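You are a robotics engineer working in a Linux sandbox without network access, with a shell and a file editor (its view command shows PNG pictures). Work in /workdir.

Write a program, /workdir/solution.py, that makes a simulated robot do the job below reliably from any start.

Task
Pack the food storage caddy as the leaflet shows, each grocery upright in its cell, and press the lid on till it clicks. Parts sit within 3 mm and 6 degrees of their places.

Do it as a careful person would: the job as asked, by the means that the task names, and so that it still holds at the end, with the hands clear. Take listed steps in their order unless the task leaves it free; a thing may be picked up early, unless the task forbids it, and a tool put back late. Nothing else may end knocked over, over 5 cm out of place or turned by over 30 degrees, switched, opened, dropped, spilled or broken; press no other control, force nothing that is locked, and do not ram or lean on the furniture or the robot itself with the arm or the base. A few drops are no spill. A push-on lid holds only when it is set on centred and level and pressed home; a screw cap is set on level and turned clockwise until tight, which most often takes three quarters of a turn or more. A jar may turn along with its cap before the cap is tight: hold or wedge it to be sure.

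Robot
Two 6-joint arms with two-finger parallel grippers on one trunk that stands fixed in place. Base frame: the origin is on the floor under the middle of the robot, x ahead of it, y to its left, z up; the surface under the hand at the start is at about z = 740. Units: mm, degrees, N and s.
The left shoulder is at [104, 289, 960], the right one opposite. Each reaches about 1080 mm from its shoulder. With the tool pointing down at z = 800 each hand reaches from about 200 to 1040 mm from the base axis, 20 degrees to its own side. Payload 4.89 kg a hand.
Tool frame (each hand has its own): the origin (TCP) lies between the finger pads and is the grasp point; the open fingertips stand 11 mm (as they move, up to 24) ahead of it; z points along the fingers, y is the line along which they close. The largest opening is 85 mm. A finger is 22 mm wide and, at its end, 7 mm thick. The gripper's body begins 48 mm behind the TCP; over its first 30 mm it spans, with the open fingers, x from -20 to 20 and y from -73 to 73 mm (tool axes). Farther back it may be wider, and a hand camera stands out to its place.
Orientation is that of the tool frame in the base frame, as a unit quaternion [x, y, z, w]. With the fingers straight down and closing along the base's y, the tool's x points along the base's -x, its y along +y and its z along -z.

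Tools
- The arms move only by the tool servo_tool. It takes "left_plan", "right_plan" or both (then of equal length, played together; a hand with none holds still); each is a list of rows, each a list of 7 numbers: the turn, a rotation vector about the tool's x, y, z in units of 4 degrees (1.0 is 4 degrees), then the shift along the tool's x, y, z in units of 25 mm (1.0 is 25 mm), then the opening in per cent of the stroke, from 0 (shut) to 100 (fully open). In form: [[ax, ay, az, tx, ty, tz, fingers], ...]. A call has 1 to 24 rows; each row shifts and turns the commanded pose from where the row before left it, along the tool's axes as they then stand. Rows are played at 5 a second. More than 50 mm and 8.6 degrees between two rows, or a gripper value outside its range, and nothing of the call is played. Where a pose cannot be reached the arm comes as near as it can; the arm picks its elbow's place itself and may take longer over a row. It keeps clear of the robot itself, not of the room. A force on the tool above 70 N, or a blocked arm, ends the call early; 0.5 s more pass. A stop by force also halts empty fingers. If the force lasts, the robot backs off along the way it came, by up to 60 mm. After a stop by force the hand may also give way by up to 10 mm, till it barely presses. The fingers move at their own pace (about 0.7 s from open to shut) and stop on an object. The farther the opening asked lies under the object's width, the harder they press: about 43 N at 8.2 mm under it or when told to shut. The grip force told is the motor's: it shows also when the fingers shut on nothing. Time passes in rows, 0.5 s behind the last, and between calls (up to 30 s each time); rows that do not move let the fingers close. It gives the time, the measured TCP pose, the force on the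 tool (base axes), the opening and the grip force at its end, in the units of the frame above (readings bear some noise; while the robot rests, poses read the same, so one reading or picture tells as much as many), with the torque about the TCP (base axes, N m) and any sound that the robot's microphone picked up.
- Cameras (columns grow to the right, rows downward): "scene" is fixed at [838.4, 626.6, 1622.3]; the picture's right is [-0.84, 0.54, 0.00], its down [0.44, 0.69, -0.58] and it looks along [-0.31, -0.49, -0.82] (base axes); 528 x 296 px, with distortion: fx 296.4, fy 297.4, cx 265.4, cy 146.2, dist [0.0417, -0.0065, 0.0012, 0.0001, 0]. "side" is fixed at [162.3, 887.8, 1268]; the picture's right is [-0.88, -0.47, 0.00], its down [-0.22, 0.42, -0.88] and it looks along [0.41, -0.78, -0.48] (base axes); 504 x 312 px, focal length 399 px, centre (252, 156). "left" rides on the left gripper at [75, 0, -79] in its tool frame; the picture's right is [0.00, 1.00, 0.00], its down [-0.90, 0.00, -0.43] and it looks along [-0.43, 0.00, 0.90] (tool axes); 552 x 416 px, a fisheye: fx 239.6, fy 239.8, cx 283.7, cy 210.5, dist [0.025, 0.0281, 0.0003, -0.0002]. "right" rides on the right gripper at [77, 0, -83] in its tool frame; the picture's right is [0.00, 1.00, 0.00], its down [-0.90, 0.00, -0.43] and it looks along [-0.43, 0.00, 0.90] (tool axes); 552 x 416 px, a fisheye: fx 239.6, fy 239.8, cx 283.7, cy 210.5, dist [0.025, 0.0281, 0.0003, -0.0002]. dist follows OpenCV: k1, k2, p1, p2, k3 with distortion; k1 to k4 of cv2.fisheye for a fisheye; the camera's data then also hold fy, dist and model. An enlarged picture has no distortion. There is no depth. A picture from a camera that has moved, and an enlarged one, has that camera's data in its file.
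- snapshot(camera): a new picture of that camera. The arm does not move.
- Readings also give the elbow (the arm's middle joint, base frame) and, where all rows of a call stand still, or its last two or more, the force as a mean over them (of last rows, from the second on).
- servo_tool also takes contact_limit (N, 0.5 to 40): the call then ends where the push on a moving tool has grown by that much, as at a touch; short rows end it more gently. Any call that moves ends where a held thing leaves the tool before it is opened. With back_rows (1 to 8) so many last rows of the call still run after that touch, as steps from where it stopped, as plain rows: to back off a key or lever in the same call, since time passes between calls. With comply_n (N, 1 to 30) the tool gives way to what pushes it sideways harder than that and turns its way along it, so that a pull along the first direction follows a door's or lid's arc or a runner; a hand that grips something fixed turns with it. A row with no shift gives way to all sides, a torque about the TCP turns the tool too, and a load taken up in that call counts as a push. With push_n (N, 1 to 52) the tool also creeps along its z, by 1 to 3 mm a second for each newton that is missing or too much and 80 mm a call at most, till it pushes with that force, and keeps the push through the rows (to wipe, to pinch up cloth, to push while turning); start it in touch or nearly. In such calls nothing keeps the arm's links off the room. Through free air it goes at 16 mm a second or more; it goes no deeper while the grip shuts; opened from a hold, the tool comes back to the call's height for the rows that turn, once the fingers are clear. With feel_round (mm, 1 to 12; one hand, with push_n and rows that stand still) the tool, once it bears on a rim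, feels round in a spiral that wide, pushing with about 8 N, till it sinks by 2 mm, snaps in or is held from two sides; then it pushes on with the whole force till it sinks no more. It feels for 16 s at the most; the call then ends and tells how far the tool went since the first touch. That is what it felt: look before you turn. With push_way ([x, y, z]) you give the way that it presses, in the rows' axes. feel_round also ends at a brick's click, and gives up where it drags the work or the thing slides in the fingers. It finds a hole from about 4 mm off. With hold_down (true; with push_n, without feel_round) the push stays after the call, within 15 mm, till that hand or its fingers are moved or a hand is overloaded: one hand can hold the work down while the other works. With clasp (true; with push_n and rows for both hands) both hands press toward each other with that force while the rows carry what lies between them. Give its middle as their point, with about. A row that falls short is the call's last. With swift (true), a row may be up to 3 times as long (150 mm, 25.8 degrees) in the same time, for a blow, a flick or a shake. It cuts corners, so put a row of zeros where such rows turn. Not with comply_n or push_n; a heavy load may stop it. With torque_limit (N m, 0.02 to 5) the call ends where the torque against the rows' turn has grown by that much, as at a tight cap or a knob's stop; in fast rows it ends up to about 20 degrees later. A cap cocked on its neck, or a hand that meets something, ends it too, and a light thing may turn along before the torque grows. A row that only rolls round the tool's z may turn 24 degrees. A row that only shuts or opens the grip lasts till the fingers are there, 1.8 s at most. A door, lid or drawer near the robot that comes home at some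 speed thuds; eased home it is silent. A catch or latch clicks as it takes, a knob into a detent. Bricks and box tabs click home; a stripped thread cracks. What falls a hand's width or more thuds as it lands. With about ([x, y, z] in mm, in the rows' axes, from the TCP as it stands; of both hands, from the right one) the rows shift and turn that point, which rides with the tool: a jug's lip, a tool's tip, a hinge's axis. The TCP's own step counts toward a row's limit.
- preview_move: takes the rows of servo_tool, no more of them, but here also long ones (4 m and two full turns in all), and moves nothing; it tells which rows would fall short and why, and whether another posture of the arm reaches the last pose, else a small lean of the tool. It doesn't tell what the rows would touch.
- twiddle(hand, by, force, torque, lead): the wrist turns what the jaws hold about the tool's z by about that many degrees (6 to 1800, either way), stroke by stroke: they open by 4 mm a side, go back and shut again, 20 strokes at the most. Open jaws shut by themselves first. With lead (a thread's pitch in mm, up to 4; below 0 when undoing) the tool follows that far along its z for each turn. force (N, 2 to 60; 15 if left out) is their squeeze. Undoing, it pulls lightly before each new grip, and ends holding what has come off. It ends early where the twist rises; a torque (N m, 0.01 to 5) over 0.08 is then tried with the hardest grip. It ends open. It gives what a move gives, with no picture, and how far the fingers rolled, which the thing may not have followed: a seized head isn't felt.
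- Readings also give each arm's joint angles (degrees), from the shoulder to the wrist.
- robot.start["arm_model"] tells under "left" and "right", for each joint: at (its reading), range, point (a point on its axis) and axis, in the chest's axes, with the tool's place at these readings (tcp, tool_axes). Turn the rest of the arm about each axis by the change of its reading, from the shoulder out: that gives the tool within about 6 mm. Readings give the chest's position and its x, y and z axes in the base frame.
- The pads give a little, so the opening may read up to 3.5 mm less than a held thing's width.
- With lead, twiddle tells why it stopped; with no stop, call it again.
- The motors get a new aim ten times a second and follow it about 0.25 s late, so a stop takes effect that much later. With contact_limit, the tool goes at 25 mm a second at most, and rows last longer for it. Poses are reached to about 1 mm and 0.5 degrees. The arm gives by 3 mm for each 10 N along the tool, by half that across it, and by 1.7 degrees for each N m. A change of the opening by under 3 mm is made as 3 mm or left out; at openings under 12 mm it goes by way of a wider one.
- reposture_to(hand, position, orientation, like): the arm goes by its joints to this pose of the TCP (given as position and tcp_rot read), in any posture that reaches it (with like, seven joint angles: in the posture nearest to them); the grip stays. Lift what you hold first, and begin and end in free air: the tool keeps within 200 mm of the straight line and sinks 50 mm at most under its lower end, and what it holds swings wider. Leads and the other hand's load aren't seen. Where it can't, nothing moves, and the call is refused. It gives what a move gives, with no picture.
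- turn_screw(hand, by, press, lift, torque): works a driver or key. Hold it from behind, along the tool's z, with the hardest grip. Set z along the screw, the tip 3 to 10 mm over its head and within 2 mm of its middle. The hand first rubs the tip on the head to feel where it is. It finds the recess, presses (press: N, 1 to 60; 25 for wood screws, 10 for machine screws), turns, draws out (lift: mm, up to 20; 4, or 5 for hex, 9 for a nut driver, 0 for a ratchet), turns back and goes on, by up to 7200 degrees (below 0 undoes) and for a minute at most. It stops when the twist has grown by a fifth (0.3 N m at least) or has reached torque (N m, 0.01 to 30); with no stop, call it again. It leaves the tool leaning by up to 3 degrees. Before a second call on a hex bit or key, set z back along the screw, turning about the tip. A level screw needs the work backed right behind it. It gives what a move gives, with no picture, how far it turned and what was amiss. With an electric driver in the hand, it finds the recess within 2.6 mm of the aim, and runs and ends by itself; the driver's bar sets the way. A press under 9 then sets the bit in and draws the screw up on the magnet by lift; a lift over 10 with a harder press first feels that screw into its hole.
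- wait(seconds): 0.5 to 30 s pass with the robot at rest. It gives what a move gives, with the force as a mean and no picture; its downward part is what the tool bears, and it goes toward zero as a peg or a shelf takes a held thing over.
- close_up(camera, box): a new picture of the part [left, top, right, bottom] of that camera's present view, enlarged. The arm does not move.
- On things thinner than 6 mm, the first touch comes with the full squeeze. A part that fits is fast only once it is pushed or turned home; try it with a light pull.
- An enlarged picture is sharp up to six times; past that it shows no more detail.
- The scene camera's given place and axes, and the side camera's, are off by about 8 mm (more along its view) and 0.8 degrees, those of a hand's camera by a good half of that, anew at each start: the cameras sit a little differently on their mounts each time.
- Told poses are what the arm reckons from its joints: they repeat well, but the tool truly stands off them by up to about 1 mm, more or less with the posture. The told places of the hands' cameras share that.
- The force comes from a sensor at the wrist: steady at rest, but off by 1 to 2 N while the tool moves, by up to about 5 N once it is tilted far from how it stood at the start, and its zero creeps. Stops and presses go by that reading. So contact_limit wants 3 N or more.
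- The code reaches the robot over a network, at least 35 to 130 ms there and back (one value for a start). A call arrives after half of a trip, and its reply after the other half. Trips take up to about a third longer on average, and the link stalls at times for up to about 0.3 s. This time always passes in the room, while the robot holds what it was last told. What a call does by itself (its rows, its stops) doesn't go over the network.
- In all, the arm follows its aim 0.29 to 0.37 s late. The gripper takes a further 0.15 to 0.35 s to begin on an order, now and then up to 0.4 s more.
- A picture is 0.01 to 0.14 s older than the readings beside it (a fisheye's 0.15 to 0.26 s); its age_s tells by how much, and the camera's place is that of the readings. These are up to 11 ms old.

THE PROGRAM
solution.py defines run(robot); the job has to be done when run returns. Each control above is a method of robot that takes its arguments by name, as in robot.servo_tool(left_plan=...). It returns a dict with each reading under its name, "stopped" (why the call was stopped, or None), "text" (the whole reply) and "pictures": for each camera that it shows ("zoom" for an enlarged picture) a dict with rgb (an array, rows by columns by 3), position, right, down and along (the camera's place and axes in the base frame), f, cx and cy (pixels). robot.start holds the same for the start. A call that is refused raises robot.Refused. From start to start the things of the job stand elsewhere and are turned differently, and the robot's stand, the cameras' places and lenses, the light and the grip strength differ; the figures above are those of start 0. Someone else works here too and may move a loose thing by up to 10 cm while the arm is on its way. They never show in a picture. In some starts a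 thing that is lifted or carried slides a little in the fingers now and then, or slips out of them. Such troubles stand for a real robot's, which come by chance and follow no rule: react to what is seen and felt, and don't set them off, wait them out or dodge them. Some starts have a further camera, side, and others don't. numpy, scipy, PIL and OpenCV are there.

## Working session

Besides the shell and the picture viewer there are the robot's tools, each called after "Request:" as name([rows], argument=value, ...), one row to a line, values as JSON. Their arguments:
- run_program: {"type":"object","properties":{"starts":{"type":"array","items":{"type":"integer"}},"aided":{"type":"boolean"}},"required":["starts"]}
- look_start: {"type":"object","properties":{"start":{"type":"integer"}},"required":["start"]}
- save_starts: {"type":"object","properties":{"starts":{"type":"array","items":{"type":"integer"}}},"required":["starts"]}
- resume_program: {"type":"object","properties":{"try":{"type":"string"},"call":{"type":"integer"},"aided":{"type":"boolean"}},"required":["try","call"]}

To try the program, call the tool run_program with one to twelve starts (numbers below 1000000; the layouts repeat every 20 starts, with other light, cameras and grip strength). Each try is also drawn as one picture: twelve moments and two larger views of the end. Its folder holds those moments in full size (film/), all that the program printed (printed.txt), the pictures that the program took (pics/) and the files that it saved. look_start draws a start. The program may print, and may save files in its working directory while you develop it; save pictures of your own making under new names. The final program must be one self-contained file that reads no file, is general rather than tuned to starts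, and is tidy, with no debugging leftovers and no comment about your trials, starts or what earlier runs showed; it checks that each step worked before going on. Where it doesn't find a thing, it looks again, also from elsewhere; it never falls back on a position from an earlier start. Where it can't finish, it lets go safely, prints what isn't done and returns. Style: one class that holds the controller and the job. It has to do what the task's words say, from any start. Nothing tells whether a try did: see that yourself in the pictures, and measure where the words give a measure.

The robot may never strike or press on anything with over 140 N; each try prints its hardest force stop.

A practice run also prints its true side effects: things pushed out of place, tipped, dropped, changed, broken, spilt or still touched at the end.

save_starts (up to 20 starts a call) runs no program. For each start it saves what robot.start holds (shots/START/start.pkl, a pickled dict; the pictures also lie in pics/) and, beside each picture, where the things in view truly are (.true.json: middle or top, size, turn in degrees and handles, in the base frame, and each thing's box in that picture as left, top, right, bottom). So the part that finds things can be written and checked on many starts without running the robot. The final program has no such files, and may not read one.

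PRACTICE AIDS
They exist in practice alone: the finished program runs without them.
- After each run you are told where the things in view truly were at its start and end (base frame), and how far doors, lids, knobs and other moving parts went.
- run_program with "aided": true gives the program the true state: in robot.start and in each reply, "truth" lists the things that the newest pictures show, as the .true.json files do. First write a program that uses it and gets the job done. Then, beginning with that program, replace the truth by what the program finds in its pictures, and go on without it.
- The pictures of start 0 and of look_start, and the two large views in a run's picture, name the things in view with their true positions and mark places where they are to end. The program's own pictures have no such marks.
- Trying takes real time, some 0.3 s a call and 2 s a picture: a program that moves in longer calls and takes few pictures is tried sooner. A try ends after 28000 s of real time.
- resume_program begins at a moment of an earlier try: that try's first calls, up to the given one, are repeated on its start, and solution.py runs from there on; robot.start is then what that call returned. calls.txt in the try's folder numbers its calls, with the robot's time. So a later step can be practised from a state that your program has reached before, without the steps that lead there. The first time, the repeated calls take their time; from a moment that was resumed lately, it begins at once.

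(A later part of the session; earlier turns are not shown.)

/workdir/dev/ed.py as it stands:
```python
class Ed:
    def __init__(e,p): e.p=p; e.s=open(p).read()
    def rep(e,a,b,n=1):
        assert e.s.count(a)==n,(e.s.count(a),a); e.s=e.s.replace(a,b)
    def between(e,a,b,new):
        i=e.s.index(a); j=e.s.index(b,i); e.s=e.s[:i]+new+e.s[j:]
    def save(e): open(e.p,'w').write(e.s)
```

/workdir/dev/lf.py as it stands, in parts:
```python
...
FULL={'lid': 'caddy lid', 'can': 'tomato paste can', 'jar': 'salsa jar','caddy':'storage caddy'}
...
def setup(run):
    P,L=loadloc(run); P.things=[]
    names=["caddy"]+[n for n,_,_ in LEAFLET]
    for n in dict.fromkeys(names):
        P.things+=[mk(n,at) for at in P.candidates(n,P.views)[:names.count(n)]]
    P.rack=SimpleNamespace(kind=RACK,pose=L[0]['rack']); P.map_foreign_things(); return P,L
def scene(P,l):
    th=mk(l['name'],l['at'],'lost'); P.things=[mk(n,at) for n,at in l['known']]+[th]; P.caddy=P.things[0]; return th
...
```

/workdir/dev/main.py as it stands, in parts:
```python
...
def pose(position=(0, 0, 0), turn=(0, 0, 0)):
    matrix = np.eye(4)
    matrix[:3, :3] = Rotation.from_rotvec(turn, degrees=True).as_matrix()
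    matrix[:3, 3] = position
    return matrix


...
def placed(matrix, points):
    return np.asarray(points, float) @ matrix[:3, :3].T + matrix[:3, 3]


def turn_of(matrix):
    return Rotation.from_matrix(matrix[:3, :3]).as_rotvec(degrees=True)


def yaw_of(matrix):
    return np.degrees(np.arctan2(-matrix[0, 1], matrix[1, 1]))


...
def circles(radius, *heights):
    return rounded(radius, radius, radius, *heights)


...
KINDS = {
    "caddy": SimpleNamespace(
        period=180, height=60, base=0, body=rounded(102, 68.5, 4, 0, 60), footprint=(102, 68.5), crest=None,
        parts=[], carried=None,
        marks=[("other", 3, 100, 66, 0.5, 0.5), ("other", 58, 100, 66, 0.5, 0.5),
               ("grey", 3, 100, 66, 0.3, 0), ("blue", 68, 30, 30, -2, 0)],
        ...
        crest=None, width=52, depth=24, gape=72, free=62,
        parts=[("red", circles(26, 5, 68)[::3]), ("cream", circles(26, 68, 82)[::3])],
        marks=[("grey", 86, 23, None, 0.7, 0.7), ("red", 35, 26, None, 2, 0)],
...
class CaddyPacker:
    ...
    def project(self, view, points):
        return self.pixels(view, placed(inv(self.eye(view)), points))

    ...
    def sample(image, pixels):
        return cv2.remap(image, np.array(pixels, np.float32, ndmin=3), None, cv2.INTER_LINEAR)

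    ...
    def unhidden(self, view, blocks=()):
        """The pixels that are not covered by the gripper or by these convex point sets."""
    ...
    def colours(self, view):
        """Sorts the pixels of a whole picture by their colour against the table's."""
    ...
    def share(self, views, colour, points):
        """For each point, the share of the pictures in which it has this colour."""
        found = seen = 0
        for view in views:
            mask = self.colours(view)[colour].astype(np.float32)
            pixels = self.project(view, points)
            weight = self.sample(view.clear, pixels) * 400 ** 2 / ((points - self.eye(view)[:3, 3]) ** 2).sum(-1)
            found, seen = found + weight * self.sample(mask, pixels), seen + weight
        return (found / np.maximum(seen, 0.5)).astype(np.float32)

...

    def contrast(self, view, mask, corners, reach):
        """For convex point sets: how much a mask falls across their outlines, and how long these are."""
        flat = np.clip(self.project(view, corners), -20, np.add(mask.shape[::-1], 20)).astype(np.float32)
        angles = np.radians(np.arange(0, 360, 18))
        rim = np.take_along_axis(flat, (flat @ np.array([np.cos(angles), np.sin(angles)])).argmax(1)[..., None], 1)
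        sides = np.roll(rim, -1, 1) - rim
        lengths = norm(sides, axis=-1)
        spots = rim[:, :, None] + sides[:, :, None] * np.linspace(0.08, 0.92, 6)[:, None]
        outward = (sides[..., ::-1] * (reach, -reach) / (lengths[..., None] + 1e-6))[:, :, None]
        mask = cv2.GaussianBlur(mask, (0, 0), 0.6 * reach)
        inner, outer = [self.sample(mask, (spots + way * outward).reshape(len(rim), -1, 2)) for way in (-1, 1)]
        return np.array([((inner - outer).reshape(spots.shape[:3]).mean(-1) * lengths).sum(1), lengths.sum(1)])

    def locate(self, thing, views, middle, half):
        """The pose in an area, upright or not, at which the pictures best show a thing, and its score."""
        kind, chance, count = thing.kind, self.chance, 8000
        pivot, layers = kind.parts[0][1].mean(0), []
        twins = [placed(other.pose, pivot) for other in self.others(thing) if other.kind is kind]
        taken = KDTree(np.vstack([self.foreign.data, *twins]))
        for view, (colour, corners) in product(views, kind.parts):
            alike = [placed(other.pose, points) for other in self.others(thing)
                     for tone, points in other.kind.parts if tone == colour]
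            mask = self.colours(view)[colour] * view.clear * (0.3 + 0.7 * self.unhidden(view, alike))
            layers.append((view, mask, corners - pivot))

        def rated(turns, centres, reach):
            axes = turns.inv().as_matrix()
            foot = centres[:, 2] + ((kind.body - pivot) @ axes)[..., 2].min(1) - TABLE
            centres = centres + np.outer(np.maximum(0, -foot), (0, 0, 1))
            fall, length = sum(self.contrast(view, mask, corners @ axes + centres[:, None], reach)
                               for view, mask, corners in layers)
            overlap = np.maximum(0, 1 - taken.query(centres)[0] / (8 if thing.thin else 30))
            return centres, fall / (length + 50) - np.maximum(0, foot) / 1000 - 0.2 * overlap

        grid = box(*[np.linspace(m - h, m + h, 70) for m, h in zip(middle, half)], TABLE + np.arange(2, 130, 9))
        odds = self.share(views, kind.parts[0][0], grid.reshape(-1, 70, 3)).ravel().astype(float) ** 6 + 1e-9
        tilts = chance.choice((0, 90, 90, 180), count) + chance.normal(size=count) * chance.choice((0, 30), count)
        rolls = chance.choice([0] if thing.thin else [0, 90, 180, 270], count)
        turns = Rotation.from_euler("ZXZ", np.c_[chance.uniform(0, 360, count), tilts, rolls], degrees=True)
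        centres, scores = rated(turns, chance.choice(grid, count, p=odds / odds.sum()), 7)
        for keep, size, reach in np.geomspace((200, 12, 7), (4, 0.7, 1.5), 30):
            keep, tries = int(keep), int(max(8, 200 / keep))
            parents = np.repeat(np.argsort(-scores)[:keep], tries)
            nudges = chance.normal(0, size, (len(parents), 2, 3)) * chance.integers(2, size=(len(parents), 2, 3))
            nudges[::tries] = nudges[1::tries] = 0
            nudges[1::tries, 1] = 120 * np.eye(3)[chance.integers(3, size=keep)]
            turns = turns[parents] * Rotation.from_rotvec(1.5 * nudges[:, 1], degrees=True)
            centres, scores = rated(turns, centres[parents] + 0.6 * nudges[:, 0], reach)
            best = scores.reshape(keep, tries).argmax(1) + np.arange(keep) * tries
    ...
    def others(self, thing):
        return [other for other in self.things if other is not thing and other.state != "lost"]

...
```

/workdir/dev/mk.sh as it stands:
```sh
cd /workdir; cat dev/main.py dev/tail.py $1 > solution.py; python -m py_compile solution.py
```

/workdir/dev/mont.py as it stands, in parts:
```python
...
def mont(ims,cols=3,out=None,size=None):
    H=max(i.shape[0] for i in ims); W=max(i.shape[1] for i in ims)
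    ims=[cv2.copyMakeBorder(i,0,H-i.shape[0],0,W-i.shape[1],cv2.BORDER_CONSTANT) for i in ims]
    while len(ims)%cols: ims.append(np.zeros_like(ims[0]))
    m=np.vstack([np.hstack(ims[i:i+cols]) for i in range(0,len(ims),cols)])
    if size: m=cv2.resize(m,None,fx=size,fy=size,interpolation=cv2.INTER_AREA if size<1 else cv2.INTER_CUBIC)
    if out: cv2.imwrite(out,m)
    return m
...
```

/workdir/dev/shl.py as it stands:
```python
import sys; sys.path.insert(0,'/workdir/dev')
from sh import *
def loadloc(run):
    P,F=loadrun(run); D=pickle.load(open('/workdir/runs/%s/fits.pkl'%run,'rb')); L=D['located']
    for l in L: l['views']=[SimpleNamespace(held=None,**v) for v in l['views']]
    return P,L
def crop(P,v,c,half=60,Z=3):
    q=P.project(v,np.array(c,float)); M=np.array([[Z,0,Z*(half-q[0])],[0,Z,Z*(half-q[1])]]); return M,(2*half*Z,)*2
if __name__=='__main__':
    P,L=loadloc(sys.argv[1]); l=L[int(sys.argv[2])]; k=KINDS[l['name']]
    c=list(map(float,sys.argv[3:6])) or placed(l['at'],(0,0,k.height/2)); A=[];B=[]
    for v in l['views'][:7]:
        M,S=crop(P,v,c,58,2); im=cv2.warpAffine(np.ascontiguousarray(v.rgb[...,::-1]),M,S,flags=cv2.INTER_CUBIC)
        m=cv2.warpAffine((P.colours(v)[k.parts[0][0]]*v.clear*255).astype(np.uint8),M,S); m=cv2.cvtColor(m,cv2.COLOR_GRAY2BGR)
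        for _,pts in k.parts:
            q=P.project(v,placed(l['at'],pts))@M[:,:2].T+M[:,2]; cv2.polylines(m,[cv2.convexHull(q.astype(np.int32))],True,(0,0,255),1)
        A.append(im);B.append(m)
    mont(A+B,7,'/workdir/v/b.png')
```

```bash
cd /workdir && python - <<'EOF'
import sys; sys.path.insert(0,'dev')
from ed import Ed
e=Ed('dev/main.py'); rep,between=e.rep,e.between
rep("""    def contrast(self, view, mask, corners, reach):
        \"\"\"For convex point sets: how much a mask falls across their outlines, and how long these are.\"\"\"""","""    def contrast(self, view, mask, weight, corners, reach):
        \"\"\"For convex point sets: how much a mask falls across their outlines, and how long these are.\"\"\"""")
rep("""        inner, outer = [self.sample(mask, (spots + way * outward).reshape(len(rim), -1, 2)) for way in (-1, 1)]
        return np.array([((inner - outer).reshape(spots.shape[:3]).mean(-1) * lengths).sum(1), lengths.sum(1)])
""","""        inner, outer, trust = [self.sample(image, (spots + way * outward).reshape(len(rim), -1, 2))
                               for image, way in ((mask, -1), (mask, 1), (weight, 0))]
        fall = ((inner - outer) * trust).reshape(spots.shape[:3]).mean(-1)
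        return np.array([(fall * lengths).sum(1), lengths.sum(1)])
""")
rep("""            mask = self.colours(view)[colour] * view.clear * (0.3 + 0.7 * self.unhidden(view, alike))
            layers.append((view, mask, corners - pivot))
""","""            mask = self.colours(view)[colour].astype(np.float32)
            weight = cv2.erode(view.clear * (0.25 + 0.75 * self.unhidden(view, alike)), np.ones((7, 7)))
            layers.append((view, mask, weight, corners - pivot))
""")
rep("""self.contrast(view, mask, corners @ axes + centres[:, None], reach)
                               for view, mask, corners in layers)""","""self.contrast(*layer, corners @ axes + centres[:, None], reach)
                               for *layer, corners in layers)""")
rep("""        centres, scores = rated(turns, chance.choice(grid, count, p=odds / odds.sum()), 7)
""","""        seats = np.array([self.caddy.pose @ step.seat @ pose(pivot) for step in self.steps])
        turns = Rotation.concatenate([turns, Rotation.from_matrix(seats[:, :3, :3])])
        centres, scores = rated(turns, np.r_[chance.choice(grid, count, p=odds / odds.sum()), seats[:, :3, 3]], 7)
""")
rep("""("cream", circles(26, 68, 82)[::3])],""","""("cream", circles(26, 68, 82)[::3]),
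               ("grey", circles(25, 85.5)[::3])],""")
e.save()
EOF
export OMP_NUM_THREADS=1; (python dev/lt.py new short can jar > /tmp/new.txt 2>&1 &) ; sleep 560; cat /tmp/new.txt
```

```text
can 22 score min 0.17 med 0.32 err med 1.4 tilt med 1.6
jar 13 score min 0.11 med 0.35 err med 1.1 tilt med 0.2
short partition 20 score min 0.12 med 0.39 err med 1.8 tilt med 0.9
  017_start21:4 short partition s 0.16 err 25 dtilt 6 true 2 in False
  017_start3:74 short partition s 0.16 err 400 dtilt 100 true 1 in False
  018_start31:54 jar s 0.13 err 2 dtilt 2 true 90 in True
  019_start31:8 jar s 0.11 err 57 dtilt 13 true 0 in True
  020_start33:5 short partition s 0.20 err 11 dtilt 5 true 35 in False
  020_start33:3 short partition s 0.12 err 11 dtilt 1 true 31 in False
```

```bash
cd /workdir && cat > dev/lv.py <<'EOF'
import sys; sys.path.insert(0,'/workdir/dev')
from lf import *
A=[]
for a in sys.argv[1:]:
    run,i=a.split(':'); P,L=setup(run); l=L[int(i)]; th=scene(P,l); k=th.kind; P.chance=np.random.default_rng(1)
    at,s=P.locate(th,l['views'],l['middle'],l['half']); c=placed(at,(0,0,k.height/2)); tw=[o for o in P.others(th) if o.name==th.name]
    print(a,s,c,turn_of(at),[(placed(o.pose,(0,0,k.height/2)),yaw_of(o.pose)) for o in tw],[(t['centre'],t['yaw'],t.get('tilt')) for t in l['truth'] if t['name']==FULL.get(th.name,th.name)])
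    B=[]
    for v in l['views'][:7]:
        M,S=crop(P,v,c,55,2); im=cv2.warpAffine(np.ascontiguousarray(v.rgb[...,::-1]),M,S,flags=cv2.INTER_CUBIC)
        m=cv2.warpAffine((P.colours(v)[k.parts[0][0]]*v.clear*255).astype(np.uint8),M,S); m=cv2.cvtColor(m,cv2.COLOR_GRAY2BGR)
        for p,col in [(at,(0,0,255))]+[(o.pose,(255,100,0)) for o in tw]:
          for _,pts in k.parts:
            q=P.project(v,placed(p,pts))@M[:,:2].T+M[:,2]; cv2.polylines(m,[cv2.convexHull(q.astype(np.int32))],True,col,1)
        A.append(im);B.append(m)
    A+=B
mont(A,7,'/workdir/v/b.png')
EOF
python dev/lv.py 020_start33:3 017_start21:4
```

```text
020_start33:3 0.11929029288600827 [666.13 252.75 776.65] [-27.72 -23.95  99.59] [(array([659., 255., 780.]), np.float64(96.00000000000001))] [([669.0, 253.0, 787.0], -80.0, 31), ([653.0, 257.0, 780.0], -84.0, 8)]
017_start21:4 0.1591157912042497 [717.53 290.63 781.42] [  7.98   1.65 -71.3 ] [(array([743., 327., 780.]), np.float64(108.0))] [([742.0, 325.0, 780.0], -71.0, 3), ([709.0, 314.0, 780.0], -71.0, 2)]
```

View /workdir/v/b.png

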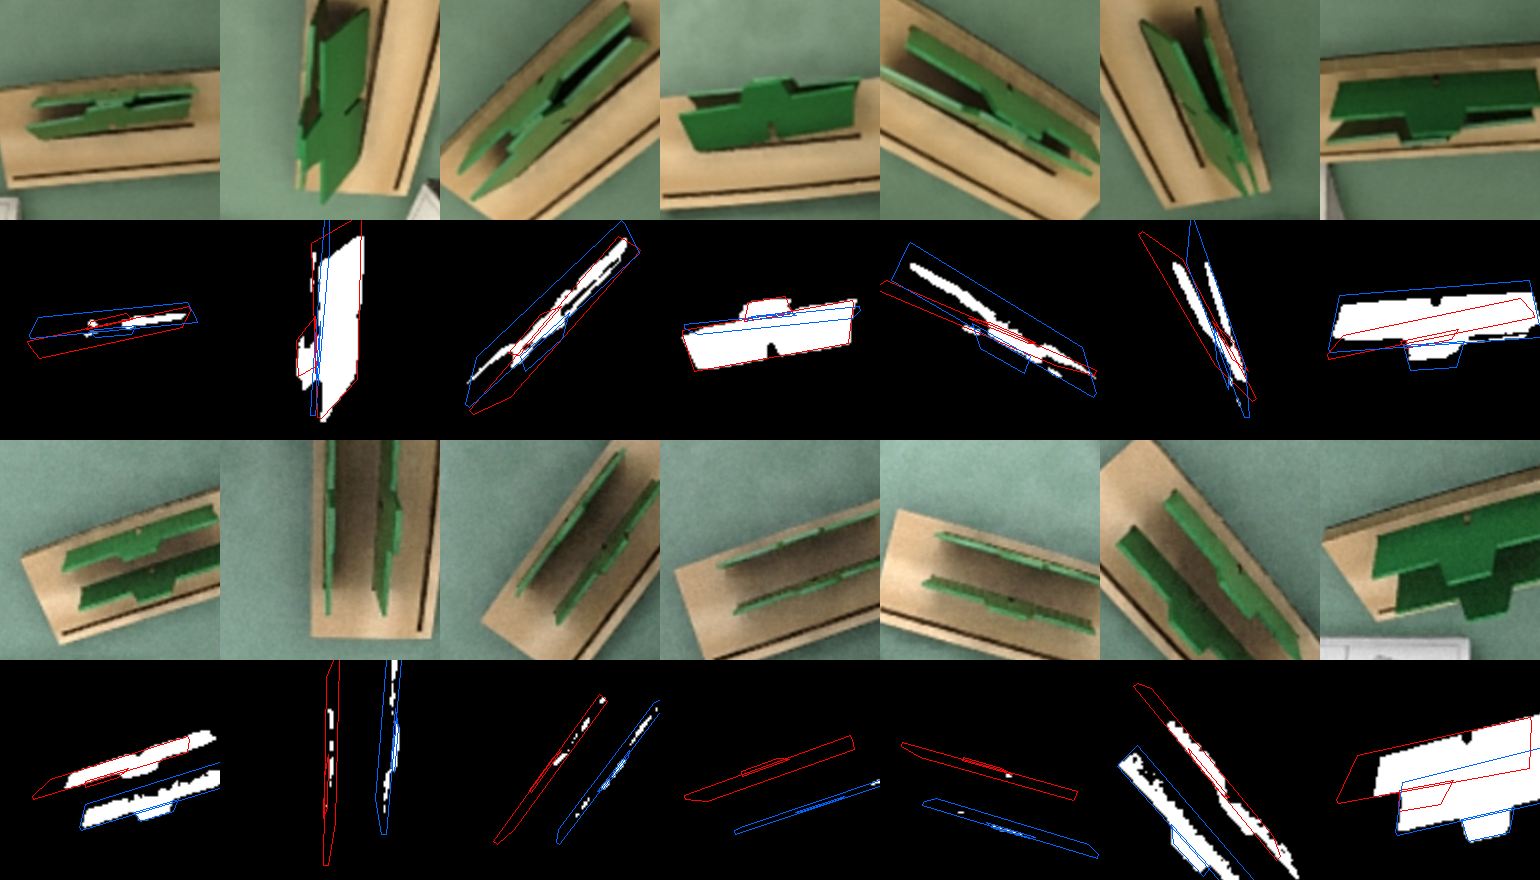

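```bash
cd /workdir && cat > dev/gv.py <<'EOF'
import sys; sys.path.insert(0,'/workdir/dev')
from shl import *
A=[]
for a in sys.argv[1:]:
    run,i=a.split(':'); P,L=loadloc(run); l=L[int(i)]; k=KINDS[l['name']]; c=placed(l['at'],(0,0,k.height/2)); B=[]
    for v in l['views'][:7]:
        P.colours(v); logs=np.log(cv2.GaussianBlur(v.rgb.astype(np.float32),(0,0),0.6)+6)-np.log(v.table+6); red=logs[...,0]-logs[...,1]; blue=logs[...,2]-logs[...,1]; light=logs[...,1]
        M,S=crop(P,v,c,55,2)
        m=np.dstack([v.colours['green'],(red<0.0)&(red+blue<-0.2),(red<0.15)&(red+blue<-0.13)&(light<-0.15)]).astype(np.uint8)*255
        A.append(cv2.warpAffine(m,M,S))
mont(A,7,'/workdir/v/b.png')
EOF
python dev/gv.py 020_start33:3 017_start21:4 017_start26:1 018_start31:6
```

```text
(no output)
```

View /workdir/v/b.png

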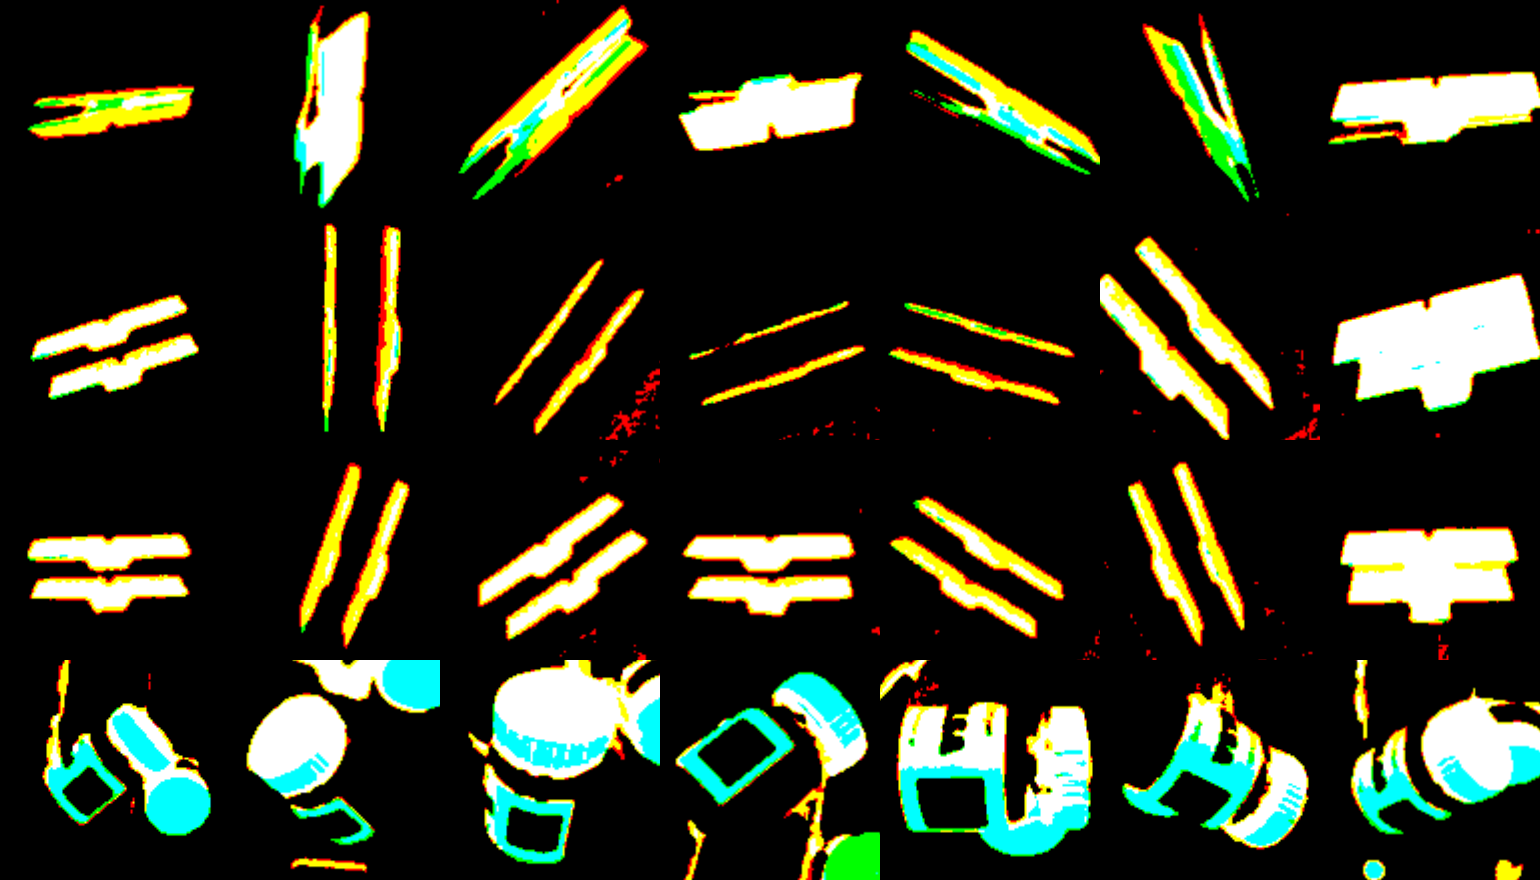

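```bash
cd /workdir && wc -l dev/main.py && sed -n 1,460p dev/main.py
```

```text
1336 dev/main.py
"""Packs the food storage caddy as its leaflet shows and presses the lid on.

Units are mm, degrees and N. A pose is a 4 x 4 matrix in the base frame. A thing's own
frame lies in the middle of its foot, with x along its length and z up.
"""
from contextlib import suppress
from itertools import combinations, product
from types import SimpleNamespace

import cv2
import numpy as np
from numpy.linalg import inv, norm
from scipy.optimize import least_squares
from scipy.spatial import KDTree
from scipy.spatial.transform import Rotation


def pose(position=(0, 0, 0), turn=(0, 0, 0)):
    matrix = np.eye(4)
    matrix[:3, :3] = Rotation.from_rotvec(turn, degrees=True).as_matrix()
    matrix[:3, 3] = position
    return matrix


def downward(position, yaw=0, lean=0):
    """A tool pose with the fingers down; a lean tips them away from the camera's side."""
    return pose(position, (0, 0, yaw)) @ pose(turn=(0, 180 - lean, 0))


def raised(matrix, by):
    return pose((0, 0, by)) @ matrix


def placed(matrix, points):
    return np.asarray(points, float) @ matrix[:3, :3].T + matrix[:3, 3]


def turn_of(matrix):
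    return Rotation.from_matrix(matrix[:3, :3]).as_rotvec(degrees=True)


def yaw_of(matrix):
    return np.degrees(np.arctan2(-matrix[0, 1], matrix[1, 1]))


def tilt_of(matrix):
    """How far a pose's z is off the vertical, whether it points up or down."""
    return np.degrees(np.arccos(min(1, abs(matrix[2, 2]))))


def wrapped(angle, period=360):
    return (angle + period / 2) % period - period / 2


def apart(first, second):
    return norm(first[:2, 3] - second[:2, 3])


def upright(matrix, yaw):
    return pose(matrix[:3, 3], (0, 0, yaw))


def levelled(matrix):
    return upright(matrix, yaw_of(matrix))


def outside(x, y, yaw, half_x, half_y):
    """How far points lie outside a turned rectangle, or a disc if half_y is None."""
    if half_y is None:
        return np.hypot(x, y) - half_x
    turned = (x + 1j * y) * np.exp(-1j * np.radians(yaw))
    return np.maximum(abs(turned.real) - half_x, abs(turned.imag) - half_y)


def fingertip(gap):
    """How far the fingertips stand ahead of the TCP at this opening."""
    return np.interp(gap, (0, 25, 51, 70, STROKE), (23.8, 23.3, 20.7, 16.5, 10.8))


def box(xs, ys, zs):
    return np.array(list(product(xs, ys, zs)), float)


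def rounded(half_x, half_y, radius, *heights):
    """Points round a rectangle with rounded corners, at each of the heights."""
    angles = np.radians(np.arange(0, 360, 7.5 if radius > 10 else 22.5) + 3.75)
    way = np.c_[np.cos(angles), np.sin(angles)]
    rim = way * radius + np.sign(way) * (half_x - radius, half_y - radius)
    return np.vstack([np.c_[rim, np.full(len(rim), z)] for z in heights])


def circles(radius, *heights):
    return rounded(radius, radius, radius, *heights)


def top_edges(*spans):
    """The upper faces of a partition: its tab and, on both sides, the spans of its body."""
    sides = [box(np.multiply(span, side), (-1.5, 1.5), [50]) for span in spans for side in (1, -1)]
    return [box((-13, 13), (-1.5, 1.5), [70])] + sides


def plate(colour, half):
    """The body and the tab of a partition."""
    return [(colour, box((-half, half), (-1.5, 1.5), (0, 50))),
            (colour, np.r_[box((-18, 18), [0], [50]), box((-13, 13), [0], [70])])]


def gripper(gap):
    """Points on the fingers, the body and the camera of a hand, in its tool frame."""
    half, tip = gap / 2, fingertip(gap)
    side = np.r_[box(np.linspace(-11, 11, 5), (half, half + 7), np.linspace(-10, tip, 6)),
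                 box((-18, 0, 18), (half + 2, half + 12, half + 22), [-15]),
                 box((-20, 0, 20), (half + 12, half + 32), [-40]),
                 box((-20, 0, 20), (0, 25, 50, 73), (-48, -78)),
                 box((50, 75, 100), (0, 25), (-55, -100))]
    return np.r_[side, side * (1, -1, 1), circles(45, -100, -150, -200)[::4]]


def lettering(word, width, height):
    """A word as it is printed, at four pixels to the millimetre."""
    image = cv2.putText(np.zeros((60, 400), np.uint8), word, (5, 45), cv2.FONT_HERSHEY_SIMPLEX, 1.5, 255, 5)
    x, y, w, h = cv2.boundingRect(image)
    image = cv2.resize(image[y:y + h, x:x + w], (4 * width, 4 * height), interpolation=cv2.INTER_AREA)
    return cv2.GaussianBlur(np.pad(image, 8).astype(np.float32), (0, 0), 1.5)


SIDE = {"left": 1, "right": -1}
OTHER = {"left": "right", "right": "left"}
TABLE = 740.0
CARRY = 125.0           # height of a carried thing's foot over the table
FLOOR = 4.0             # thickness of the caddy's floor
TAB = 34.0              # width of a partition's tab
STROKE = 85.3
MEETING = (480, 0, 1010)    # where one hand passes a thing to the other
ATTEMPTS = 15

# An outline is found where its tint (weights of red, green and blue, each relative to the
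# table's) falls by about its contrast from the inside to the outside.
GREEN = ((-1, 1, 0), 0.2)
BLUE = ((0, -1, 1), 0.2)
RED = ((1, -1, 0), 0.15)
CREAM = ((1, 0, 0), 0.3)
FROSTED = ((0.5, -0.7, 0.5), 0.06)
ANY = (None, 0.25)

# marks: how a thing is told from afar, as (colour, height, half length, half width or None
#   for a disc, weight of that patch, weight against the same colour round it).
# parts: convex point sets with their colours, by which it is told however it lies.
# outlines: convex point sets with their tints, by which it is measured from near.
# crest: the footprint of what stands up over its body.
# period: the turn after which it is the same again; 0 for a round thing.
# depth: how far below its top the fingertips take it; gape: their opening on the way there.
KINDS = {
    "caddy": SimpleNamespace(
        period=180, height=60, base=0, body=rounded(102, 68.5, 4, 0, 60), footprint=(102, 68.5), crest=None,
        parts=[], carried=None,
        marks=[("other", 3, 100, 66, 0.5, 0.5), ("other", 58, 100, 66, 0.5, 0.5),
               ("grey", 3, 100, 66, 0.3, 0), ("blue", 68, 30, 30, -2, 0)],
        outlines=[(rounded(102, 68.5, 4, 58.6), FROSTED), (rounded(102, 68.5, 4, 1, 58.6), FROSTED)]),
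    "long partition": SimpleNamespace(
        period=180, height=70, base=5, body=box((-97.5, 97.5), (-1.5, 1.5), (0, 50)), footprint=(97.5, 1.5),
        crest=(18, 1.5), width=3, depth=15, gape=20, free=14, parts=plate("blue", 97.5),
        marks=[("blue", 45, 95, 2, 1, 1), ("wood", 17, 95, 20, 0.5, 0)],
        outlines=[(face, BLUE) for face in top_edges((18, 29), (38, 97.5))], carried=None),
    "short partition": SimpleNamespace(
        period=180, height=70, base=5, body=box((-64, 64), (-1.5, 1.5), (0, 50)), footprint=(64, 1.5),
        crest=(18, 1.5), width=3, depth=15, gape=20, free=14, parts=plate("green", 64),
        marks=[("green", 45, 62, 2, 1, 1), ("wood", 17, 95, 20, 1, 0)],
        outlines=[(face, GREEN) for face in top_edges((18, 64))], carried=None),
    "saltine stack": SimpleNamespace(
        period=90, height=86, base=0, body=rounded(24.5, 24.5, 3, 0, 86), footprint=(24.3, 24.3),
        crest=None, width=48.5, depth=24, gape=70, free=58,
        parts=[("cream", box((-24, 24), (-24, 24), (0.5, 85.5)))],
        marks=[("cream", 86, 22, 22, 0.6, 0), ("cream", 40, 22, 22, 0.4, 0),
               ("other", 86, 22, 22, 0, 0.7), ("red", 35, 26, None, -2, 0)],
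        outlines=[(np.r_[rounded(24.3, 24.3, 3, 83), rounded(22, 22, 2, 86)], CREAM)],
        carried=[(np.r_[rounded(24.3, 24.3, 3, 3, 83), rounded(22, 22, 2, 86)], ANY)]),
    "can": SimpleNamespace(
        period=0, height=86, base=0, body=circles(26, 0, 86), footprint=(26.2, None),
        crest=None, width=52, depth=24, gape=72, free=62,
        parts=[("red", circles(26, 5, 68)[::3]), ("cream", circles(26, 68, 82)[::3]),
               ("grey", circles(25, 85.5)[::3])],
        marks=[("grey", 86, 23, None, 0.7, 0.7), ("red", 35, 26, None, 2, 0)],
        outlines=[(circles(26.4, 86), ANY), (circles(25.9, 68), GREEN), (circles(25.9, 5.2, 68), RED)],
        carried=[(circles(25.9, 68), GREEN), (circles(25.9, 5.2, 68), RED)]),
    "jar": SimpleNamespace(
        period=0, height=80, base=0, body=circles(26, 0, 80), footprint=(26, None),
        crest=None, width=49, depth=18, gape=70, free=59,
        parts=[("green", circles(25, 64, 80)[::3]), ("red or green", circles(25.5, 1, 79)[::3]),
               ("red", circles(25, 1, 60)[::3])],
        marks=[("green", 80, 22, None, 1, 1)],
        outlines=[(circles(24.4, 79), GREEN)],
        carried=[(np.r_[circles(24.5, 79), circles(25.6, 64)], GREEN)]),
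    "lid": SimpleNamespace(
        period=180, height=74, base=0, body=rounded(106, 72.5, 4, 0, 52), footprint=(106, 72.5),
        crest=(35, 7), width=13, depth=18, gape=40, free=35,
        parts=3 * [("blue", box((-34, 34), (-6.5, 6.5), (51, 73)))]
        + [("other", np.r_[box((-106, 106), (-72, 72), [1]), box((-102, 102), (-68, 68), [50])])],
        marks=[("blue", 68, 31, 5, 0.7, 0.7), ("grey", 45, 95, 62, 0.4, 0)],
        outlines=[(np.r_[rounded(34.5, 6.8, 3, 51.2, 70.5), rounded(32.5, 4.8, 2, 73.5)], BLUE)], carried=None),
}
RACK = SimpleNamespace(body=box((-105, 105), (-53, 53), (0, 16)), footprint=(105, 53), crest=None)

# The leaflet, in the caddy's frame (its label is on the -y wall): each part's foot, and the
# yaw of the hand that sets it there clear of the partitions' tabs.
LEAFLET = [
    ("long partition", (0, 0, FLOOR), 0),
    ("short partition", (-33.5, 0, FLOOR), 90),
    ("short partition", (33.5, 0, FLOOR), 90),
    ("saltine stack", (0, -33.5, FLOOR), 90),
    ("saltine stack", (0, 33.5, FLOOR), 90),
    ("can", (-67, -33.5, FLOOR), 45),
    ("can", (-67, 33.5, FLOOR), -45),
    ("jar", (67, -33.5, FLOOR), -45),
    ("jar", (67, 33.5, FLOOR), 45),
    ("lid", (0, 0, 51), 0),
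]

# How far a fit may take a thing from its guess: along and about its own x, y and z.
STEADY = np.array([2.5, 2.5, 1.5, 0.1, 0.1, 1])
STANDING = np.array([10, 10, 1.5, 0.1, 0.1, 6])
LEANING = np.array([15, 8, 1.5, 4, 0.5, 4])
SEATED = np.array([6, 6, 4, 1, 1, 4])
HELD = np.array([3, 1, 14, 0.3, 0.4, 1])
EDGE_ON = np.array([3, 1, 0.1, 0.3, 0.1, 1])
ASKEW = np.array([8, 1, 14, 1, 15, 2])
FACE_ON = np.array([16, 1, 14, 1, 15, 2])
OFFERED = np.array([12, 6, 3, 4, 4, 4])

# Distance, yaw and lean of the views that are taken round a spot.
STEEP = [(420, 0, 0), (330, -70, 0), (290, -35, -15), (330, 0, -25), (290, 35, -15), (330, 70, 0), (330, 0, 20)]
ASLANT = [(420, 0, 0), (330, -80, 20), (300, -40, 10), (330, 0, -35), (300, 40, 10), (330, 80, 20), (330, 0, 25)]


class CaddyPacker:
    def __init__(self, robot):
        self.robot = robot
        self.setbacks = (RuntimeError, robot.Refused)
        self.reading = robot.start
        self.aim = {hand: self.tool(hand) for hand in SIDE}
        self.opening = dict.fromkeys(SIDE, STROKE)
        self.hand = None
        self.held = None
        self.heard = ""
        self.chance = np.random.default_rng(0)
        self.steps = [SimpleNamespace(name=name, seat=pose(foot, (0, 0, yaw)), attempts=0, stuck=0, tolerance=2.2)
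                      for name, foot, yaw in LEAFLET]
        self.things = []
        self.caddy = self.rack = self.foreign = None
        self.lens, self.bracket, self.mount, self.table_colour = {}, {}, {}, {}
        for hand in SIDE:
            picture = robot.start["pictures"][hand]
            self.lens[hand] = self.view_of(picture, hand)
            told = self.lens[hand].told
            self.bracket[hand] = inv(self.tool(hand)) @ told
            self.mount[hand] = pose(placed(inv(told), picture["position"]))

    # ---------------------------------------------------------------- moving

    def tool(self, hand):
        turn = Rotation.from_quat(self.reading[hand + "_tcp_rot"]).as_rotvec(degrees=True)
        return pose(self.reading[hand + "_position"], turn)

    def wrist(self, hand, tool):
        """At this tool pose: how much farther the arm could stretch, and the roll of its last joint."""
        shoulder = np.add(self.reading["chest position"], self.robot.start["arm_model"][hand]["point"][0])
        centre = tool[:3, 3] - 242 * tool[:3, 2] - shoulder
        bearing = np.arctan2(centre[1], centre[0]) + SIDE[hand] * np.arcsin(134 / max(134, norm(centre[:2])))
        link = np.cross(tool[:3, 2], (-np.sin(bearing), np.cos(bearing), 0))
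        link /= norm(link)
        x, y, _ = -link @ tool[:3, :3]
        return SimpleNamespace(spare=817 - norm(centre - 100 * link), roll=np.degrees(np.arctan2(y, x)))

    def move(self, goal, opening=None, step=45, rest=0, **options):
        """Takes the working hand straight to a pose; tells why it stopped short, if it did."""
        hand, start = self.hand, self.aim[self.hand]
        if opening is not None:
            self.opening[hand] = opening
        fingers = float(np.clip(100 * self.opening[hand] / STROKE, 0, 100))
        shift, turn = goal[:3, 3] - start[:3, 3], turn_of(inv(start) @ goal)
        count = max(1, int(np.ceil(max(norm(shift) / step, norm(turn) / 8))))
        rows = []
        for i in range(count):
            axes = (start @ pose(turn=turn * i / count))[:3, :3]
            rows.append([*(turn / count / 4).tolist(), *(shift @ axes / count / 25).tolist(), fingers])
        rows += [[0, 0, 0, 0, 0, 0, fingers]] * rest
        for i in range(0, len(rows), 24):
            self.reading = self.robot.servo_tool(**{hand + "_plan": rows[i:i + 24]}, **options)
            self.heard += str(self.reading.get("heard") or "")
            stopped = self.reading["stopped"]
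            if not stopped and "out of reach" in self.reading["text"]:
                stopped = "out of reach"
            if stopped:
                break
        error = inv(goal) @ self.tool(hand)
        astray = stopped or norm(error[:3, 3]) > 2.5 or norm(turn_of(error)) > 0.8
        self.aim[hand] = self.tool(hand) if astray else goal
        empty = self.reading[hand + "_gripper_width"] < self.opening[hand] + 1.3 or "left the tool" in str(stopped)
        if self.held and empty:
            raise self.mislaid(self.let_go(), "slipped out of the fingers")
        return stopped

    def go(self, goal, roughly=False, **options):
        """A move through free air, which has to get there or, roughly, as near as the arm can."""
        for _ in range(2):
            stopped = self.move(goal, **options)
            if stopped and not (roughly and stopped == "out of reach"):
                raise RuntimeError(f"the {self.hand} hand did not get through ({stopped.split(';')[0]})")
            if stopped or self.aim[self.hand] is goal:
                break

    def settle(self, goal):
        """Goes to a pose and takes out the servo's remaining error."""
        self.go(goal, rest=1)
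        for _ in range(3):
            error = inv(self.tool(self.hand)) @ goal
            if norm(error[:2, 3]) < 0.35 and norm(turn_of(error)) < 0.2:
                break
            self.go(self.aim[self.hand] @ pose(0.7 * error[:3, 3], 0.7 * turn_of(error)), rest=1)

    def level(self):
        """The height from which on the hand and its load pass over all things."""
        return TABLE + CARRY + (max(45, self.held.grip[2, 3]) if self.held else 45)

    def rise(self):
        start = self.aim[self.hand]
        if start[2, 3] < self.level() - 5:
            self.move(raised(start, self.level() - start[2, 3]), step=25)

    def travel(self, goal, **options):
        """Goes to a pose over the tops of all things, and the wrist by way of its middle."""
        far = apart(self.aim[self.hand], goal) > 15 or norm(turn_of(inv(self.aim[self.hand]) @ goal)) > 15
        if far:
            self.rise()
        over = raised(goal, max(0, self.level() - goal[2, 3]))
        for _ in range(2):
            start = self.aim[self.hand]
            roll = self.wrist(self.hand, goal).roll - self.wrist(self.hand, start).roll
            if abs(roll) > 120:
                self.go(pose((over[:3, 3] - start[:3, 3]) / 2) @ start @ pose(turn=(0, 0, -roll / 2)), roughly=True)
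        if far and goal[2, 3] < self.level() - 5:
            self.go(over, roughly=True)
        self.go(goal, **options)

    def park(self):
        self.travel(downward((450, 560 * SIDE[self.hand], 1100)), opening=STROKE)

    def use(self, hand):
        """Makes this the working hand; the other one waits at its own side."""
        if hand != self.hand:
            if self.hand:
                self.park()
            self.hand = hand

    def use_for(self, spot):
        """Changes to the hand on a spot's side, if this one is empty and would be awkward over it."""
        if not self.held and self.effort(self.hand, downward((*spot, self.level() + 100))) > 0:
            self.use("left" if spot[1] > 0 else "right")

    # ---------------------------------------------------------------- cameras

    def view_of(self, picture, hand):
        told = np.eye(4)
        axes = np.transpose([picture["right"], picture["down"], picture["along"]])
        told[:3, :3] = Rotation.from_matrix(axes).as_matrix()
        told[:3, 3] = self.reading[hand + "_position"]
        return SimpleNamespace(
            hand=hand, told=told, rgb=picture["rgb"], gap=self.reading[hand + "_gripper_width"],
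            held=self.held, focal=np.array([picture["f"], picture.get("fy", picture["f"])]),
            centre=np.array([picture["cx"], picture["cy"]]) - 0.5,
            bend=picture["dist"][:4] if picture.get("model") == "fisheye" else None)

    def eye(self, view):
        return view.told @ self.mount[view.hand]

    @staticmethod
    def bent(lens, angle):
        return angle * np.polyval([*lens.bend[::-1], 1], angle ** 2)

    def pixels(self, lens, points):
        """Where points, given in a camera's own frame, lie in its picture."""
        if lens.bend is None:
            scale = 1 / np.maximum(points[..., 2], 1e-3)
        else:
            aside = np.hypot(points[..., 0], points[..., 1]) + 1e-9
            scale = self.bent(lens, np.arctan2(aside, points[..., 2])) / aside
        return points[..., :2] * scale[..., None] * lens.focal + lens.centre

    def rays(self, lens, pixels):
        """The directions, in a fisheye camera's own frame, that its pixels look along."""
        flat = (np.asarray(pixels, float) - lens.centre) / lens.focal
        aside = norm(flat, axis=-1, keepdims=True) + 1e-9
        angles = np.linspace(0, 1.6, 2000)
        angle = np.interp(aside, self.bent(lens, angles), angles)
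        return np.concatenate([flat / aside * np.sin(angle), np.cos(angle)], -1)

    def project(self, view, points):
        return self.pixels(view, placed(inv(self.eye(view)), points))

    @staticmethod
    def sample(image, pixels):
        return cv2.remap(image, np.array(pixels, np.float32, ndmin=3), None, cv2.INTER_LINEAR)

    def snapshot(self):
        return self.view_of(self.robot.snapshot(camera=self.hand)["pictures"][self.hand], self.hand)

    def close_up(self, points):
        """An enlarged picture that takes in these points."""
        hand, lens = self.hand, self.lens[self.hand]
        seen = placed(inv(self.tool(hand) @ self.bracket[hand] @ self.mount[hand]), points)
        flat = np.clip(seen[:, :2] / np.maximum(seen[:, 2:], 1), (-1.3, -0.9), (1.3, 0.75))
        middle, half = (flat.max(0) + flat.min(0)) / 2, np.ptp(flat, axis=0).max() / 2 + 0.08
        wanted = np.r_[middle - half, middle + half]

        def miss(edges):
            corners = self.rays(lens, list(product(edges[::2], edges[1::2])))
            corners = corners[:, :2] / corners[:, 2:]
            return np.r_[corners.min(0), corners.max(0)] - wanted

        edges = least_squares(miss, self.pixels(lens, np.c_[wanted.reshape(2, 2), (1, 1)]).ravel()).x
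        edges = np.clip(np.round(edges), 0, lens.rgb.shape[1::-1] * 2).astype(int).tolist()
        return self.view_of(self.robot.close_up(camera=hand, box=edges)["pictures"]["zoom"], hand)

    def unhidden(self, view, blocks=()):
        """The pixels that are not covered by the gripper or by these convex point sets."""
        mask = np.ones(view.rgb.shape[:2], np.uint8)
        if view.bend is not None:
            mask = cv2.circle(mask * 0, view.centre.astype(int).tolist(), 275, 1, -1)
        half = view.gap / 2
        finger = box((-12.5, 12.5), (half - 1, half + 13), (-22, fingertip(view.gap) + 1.5))
        links = np.r_[box((-18, 18), (half + 1, half + 22), [-15]), box((-20, 20), (12, half + 32), [-42])]
        parts = [finger, links, finger * (1, -1, 1), links * (1, -1, 1), box((-300, 20), (-150, 150), [-42])]
        tool = view.told @ inv(self.bracket[view.hand])
        for points in [placed(tool, part) for part in parts] + list(blocks):
            hull = cv2.convexHull(np.clip(self.project(view, points), -2e4, 2e4).astype(np.int32))
            cv2.fillConvexPoly(mask, hull, 0)
        if view.bend is not None:
            mask[int(self.project(view, placed(tool, (20, 0, -42)))[1]):] = 0
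        return mask.astype(np.float32)

    def aim_camera(self, target, distance, yaw, lean):
        """The tool pose at which the camera has a point in the clear part of its picture."""
        eye = downward((0, 0, 0), yaw, lean) @ self.bracket[self.hand] @ self.mount[self.hand]
        return downward(target - placed(eye, np.multiply((0, -0.17, 0.98), distance)), yaw, lean)

    def stand_at(self, tool):
        """Rests at this pose or the nearest one that the arm reaches, clear of the leaflet's stand."""
        if tool[0, 3] > 740:
            tool = raised(tool, max(0, self.level() + 110 - tool[2, 3]))
        inward = np.array([60, 420 * SIDE[self.hand], 0]) - tool[:3, 3] * (1, 1, 0)
        while self.wrist(self.hand, tool).spare < 15:
            tool = pose(10 * inward / norm(inward)) @ tool
        self.rise()
        self.travel(tool, roughly=True, opening=None if self.held else STROKE, rest=2)

    def pictures_from(self, tools):
        views = []
        for tool in tools:
            self.stand_at(tool)
            views.append(self.snapshot())
```

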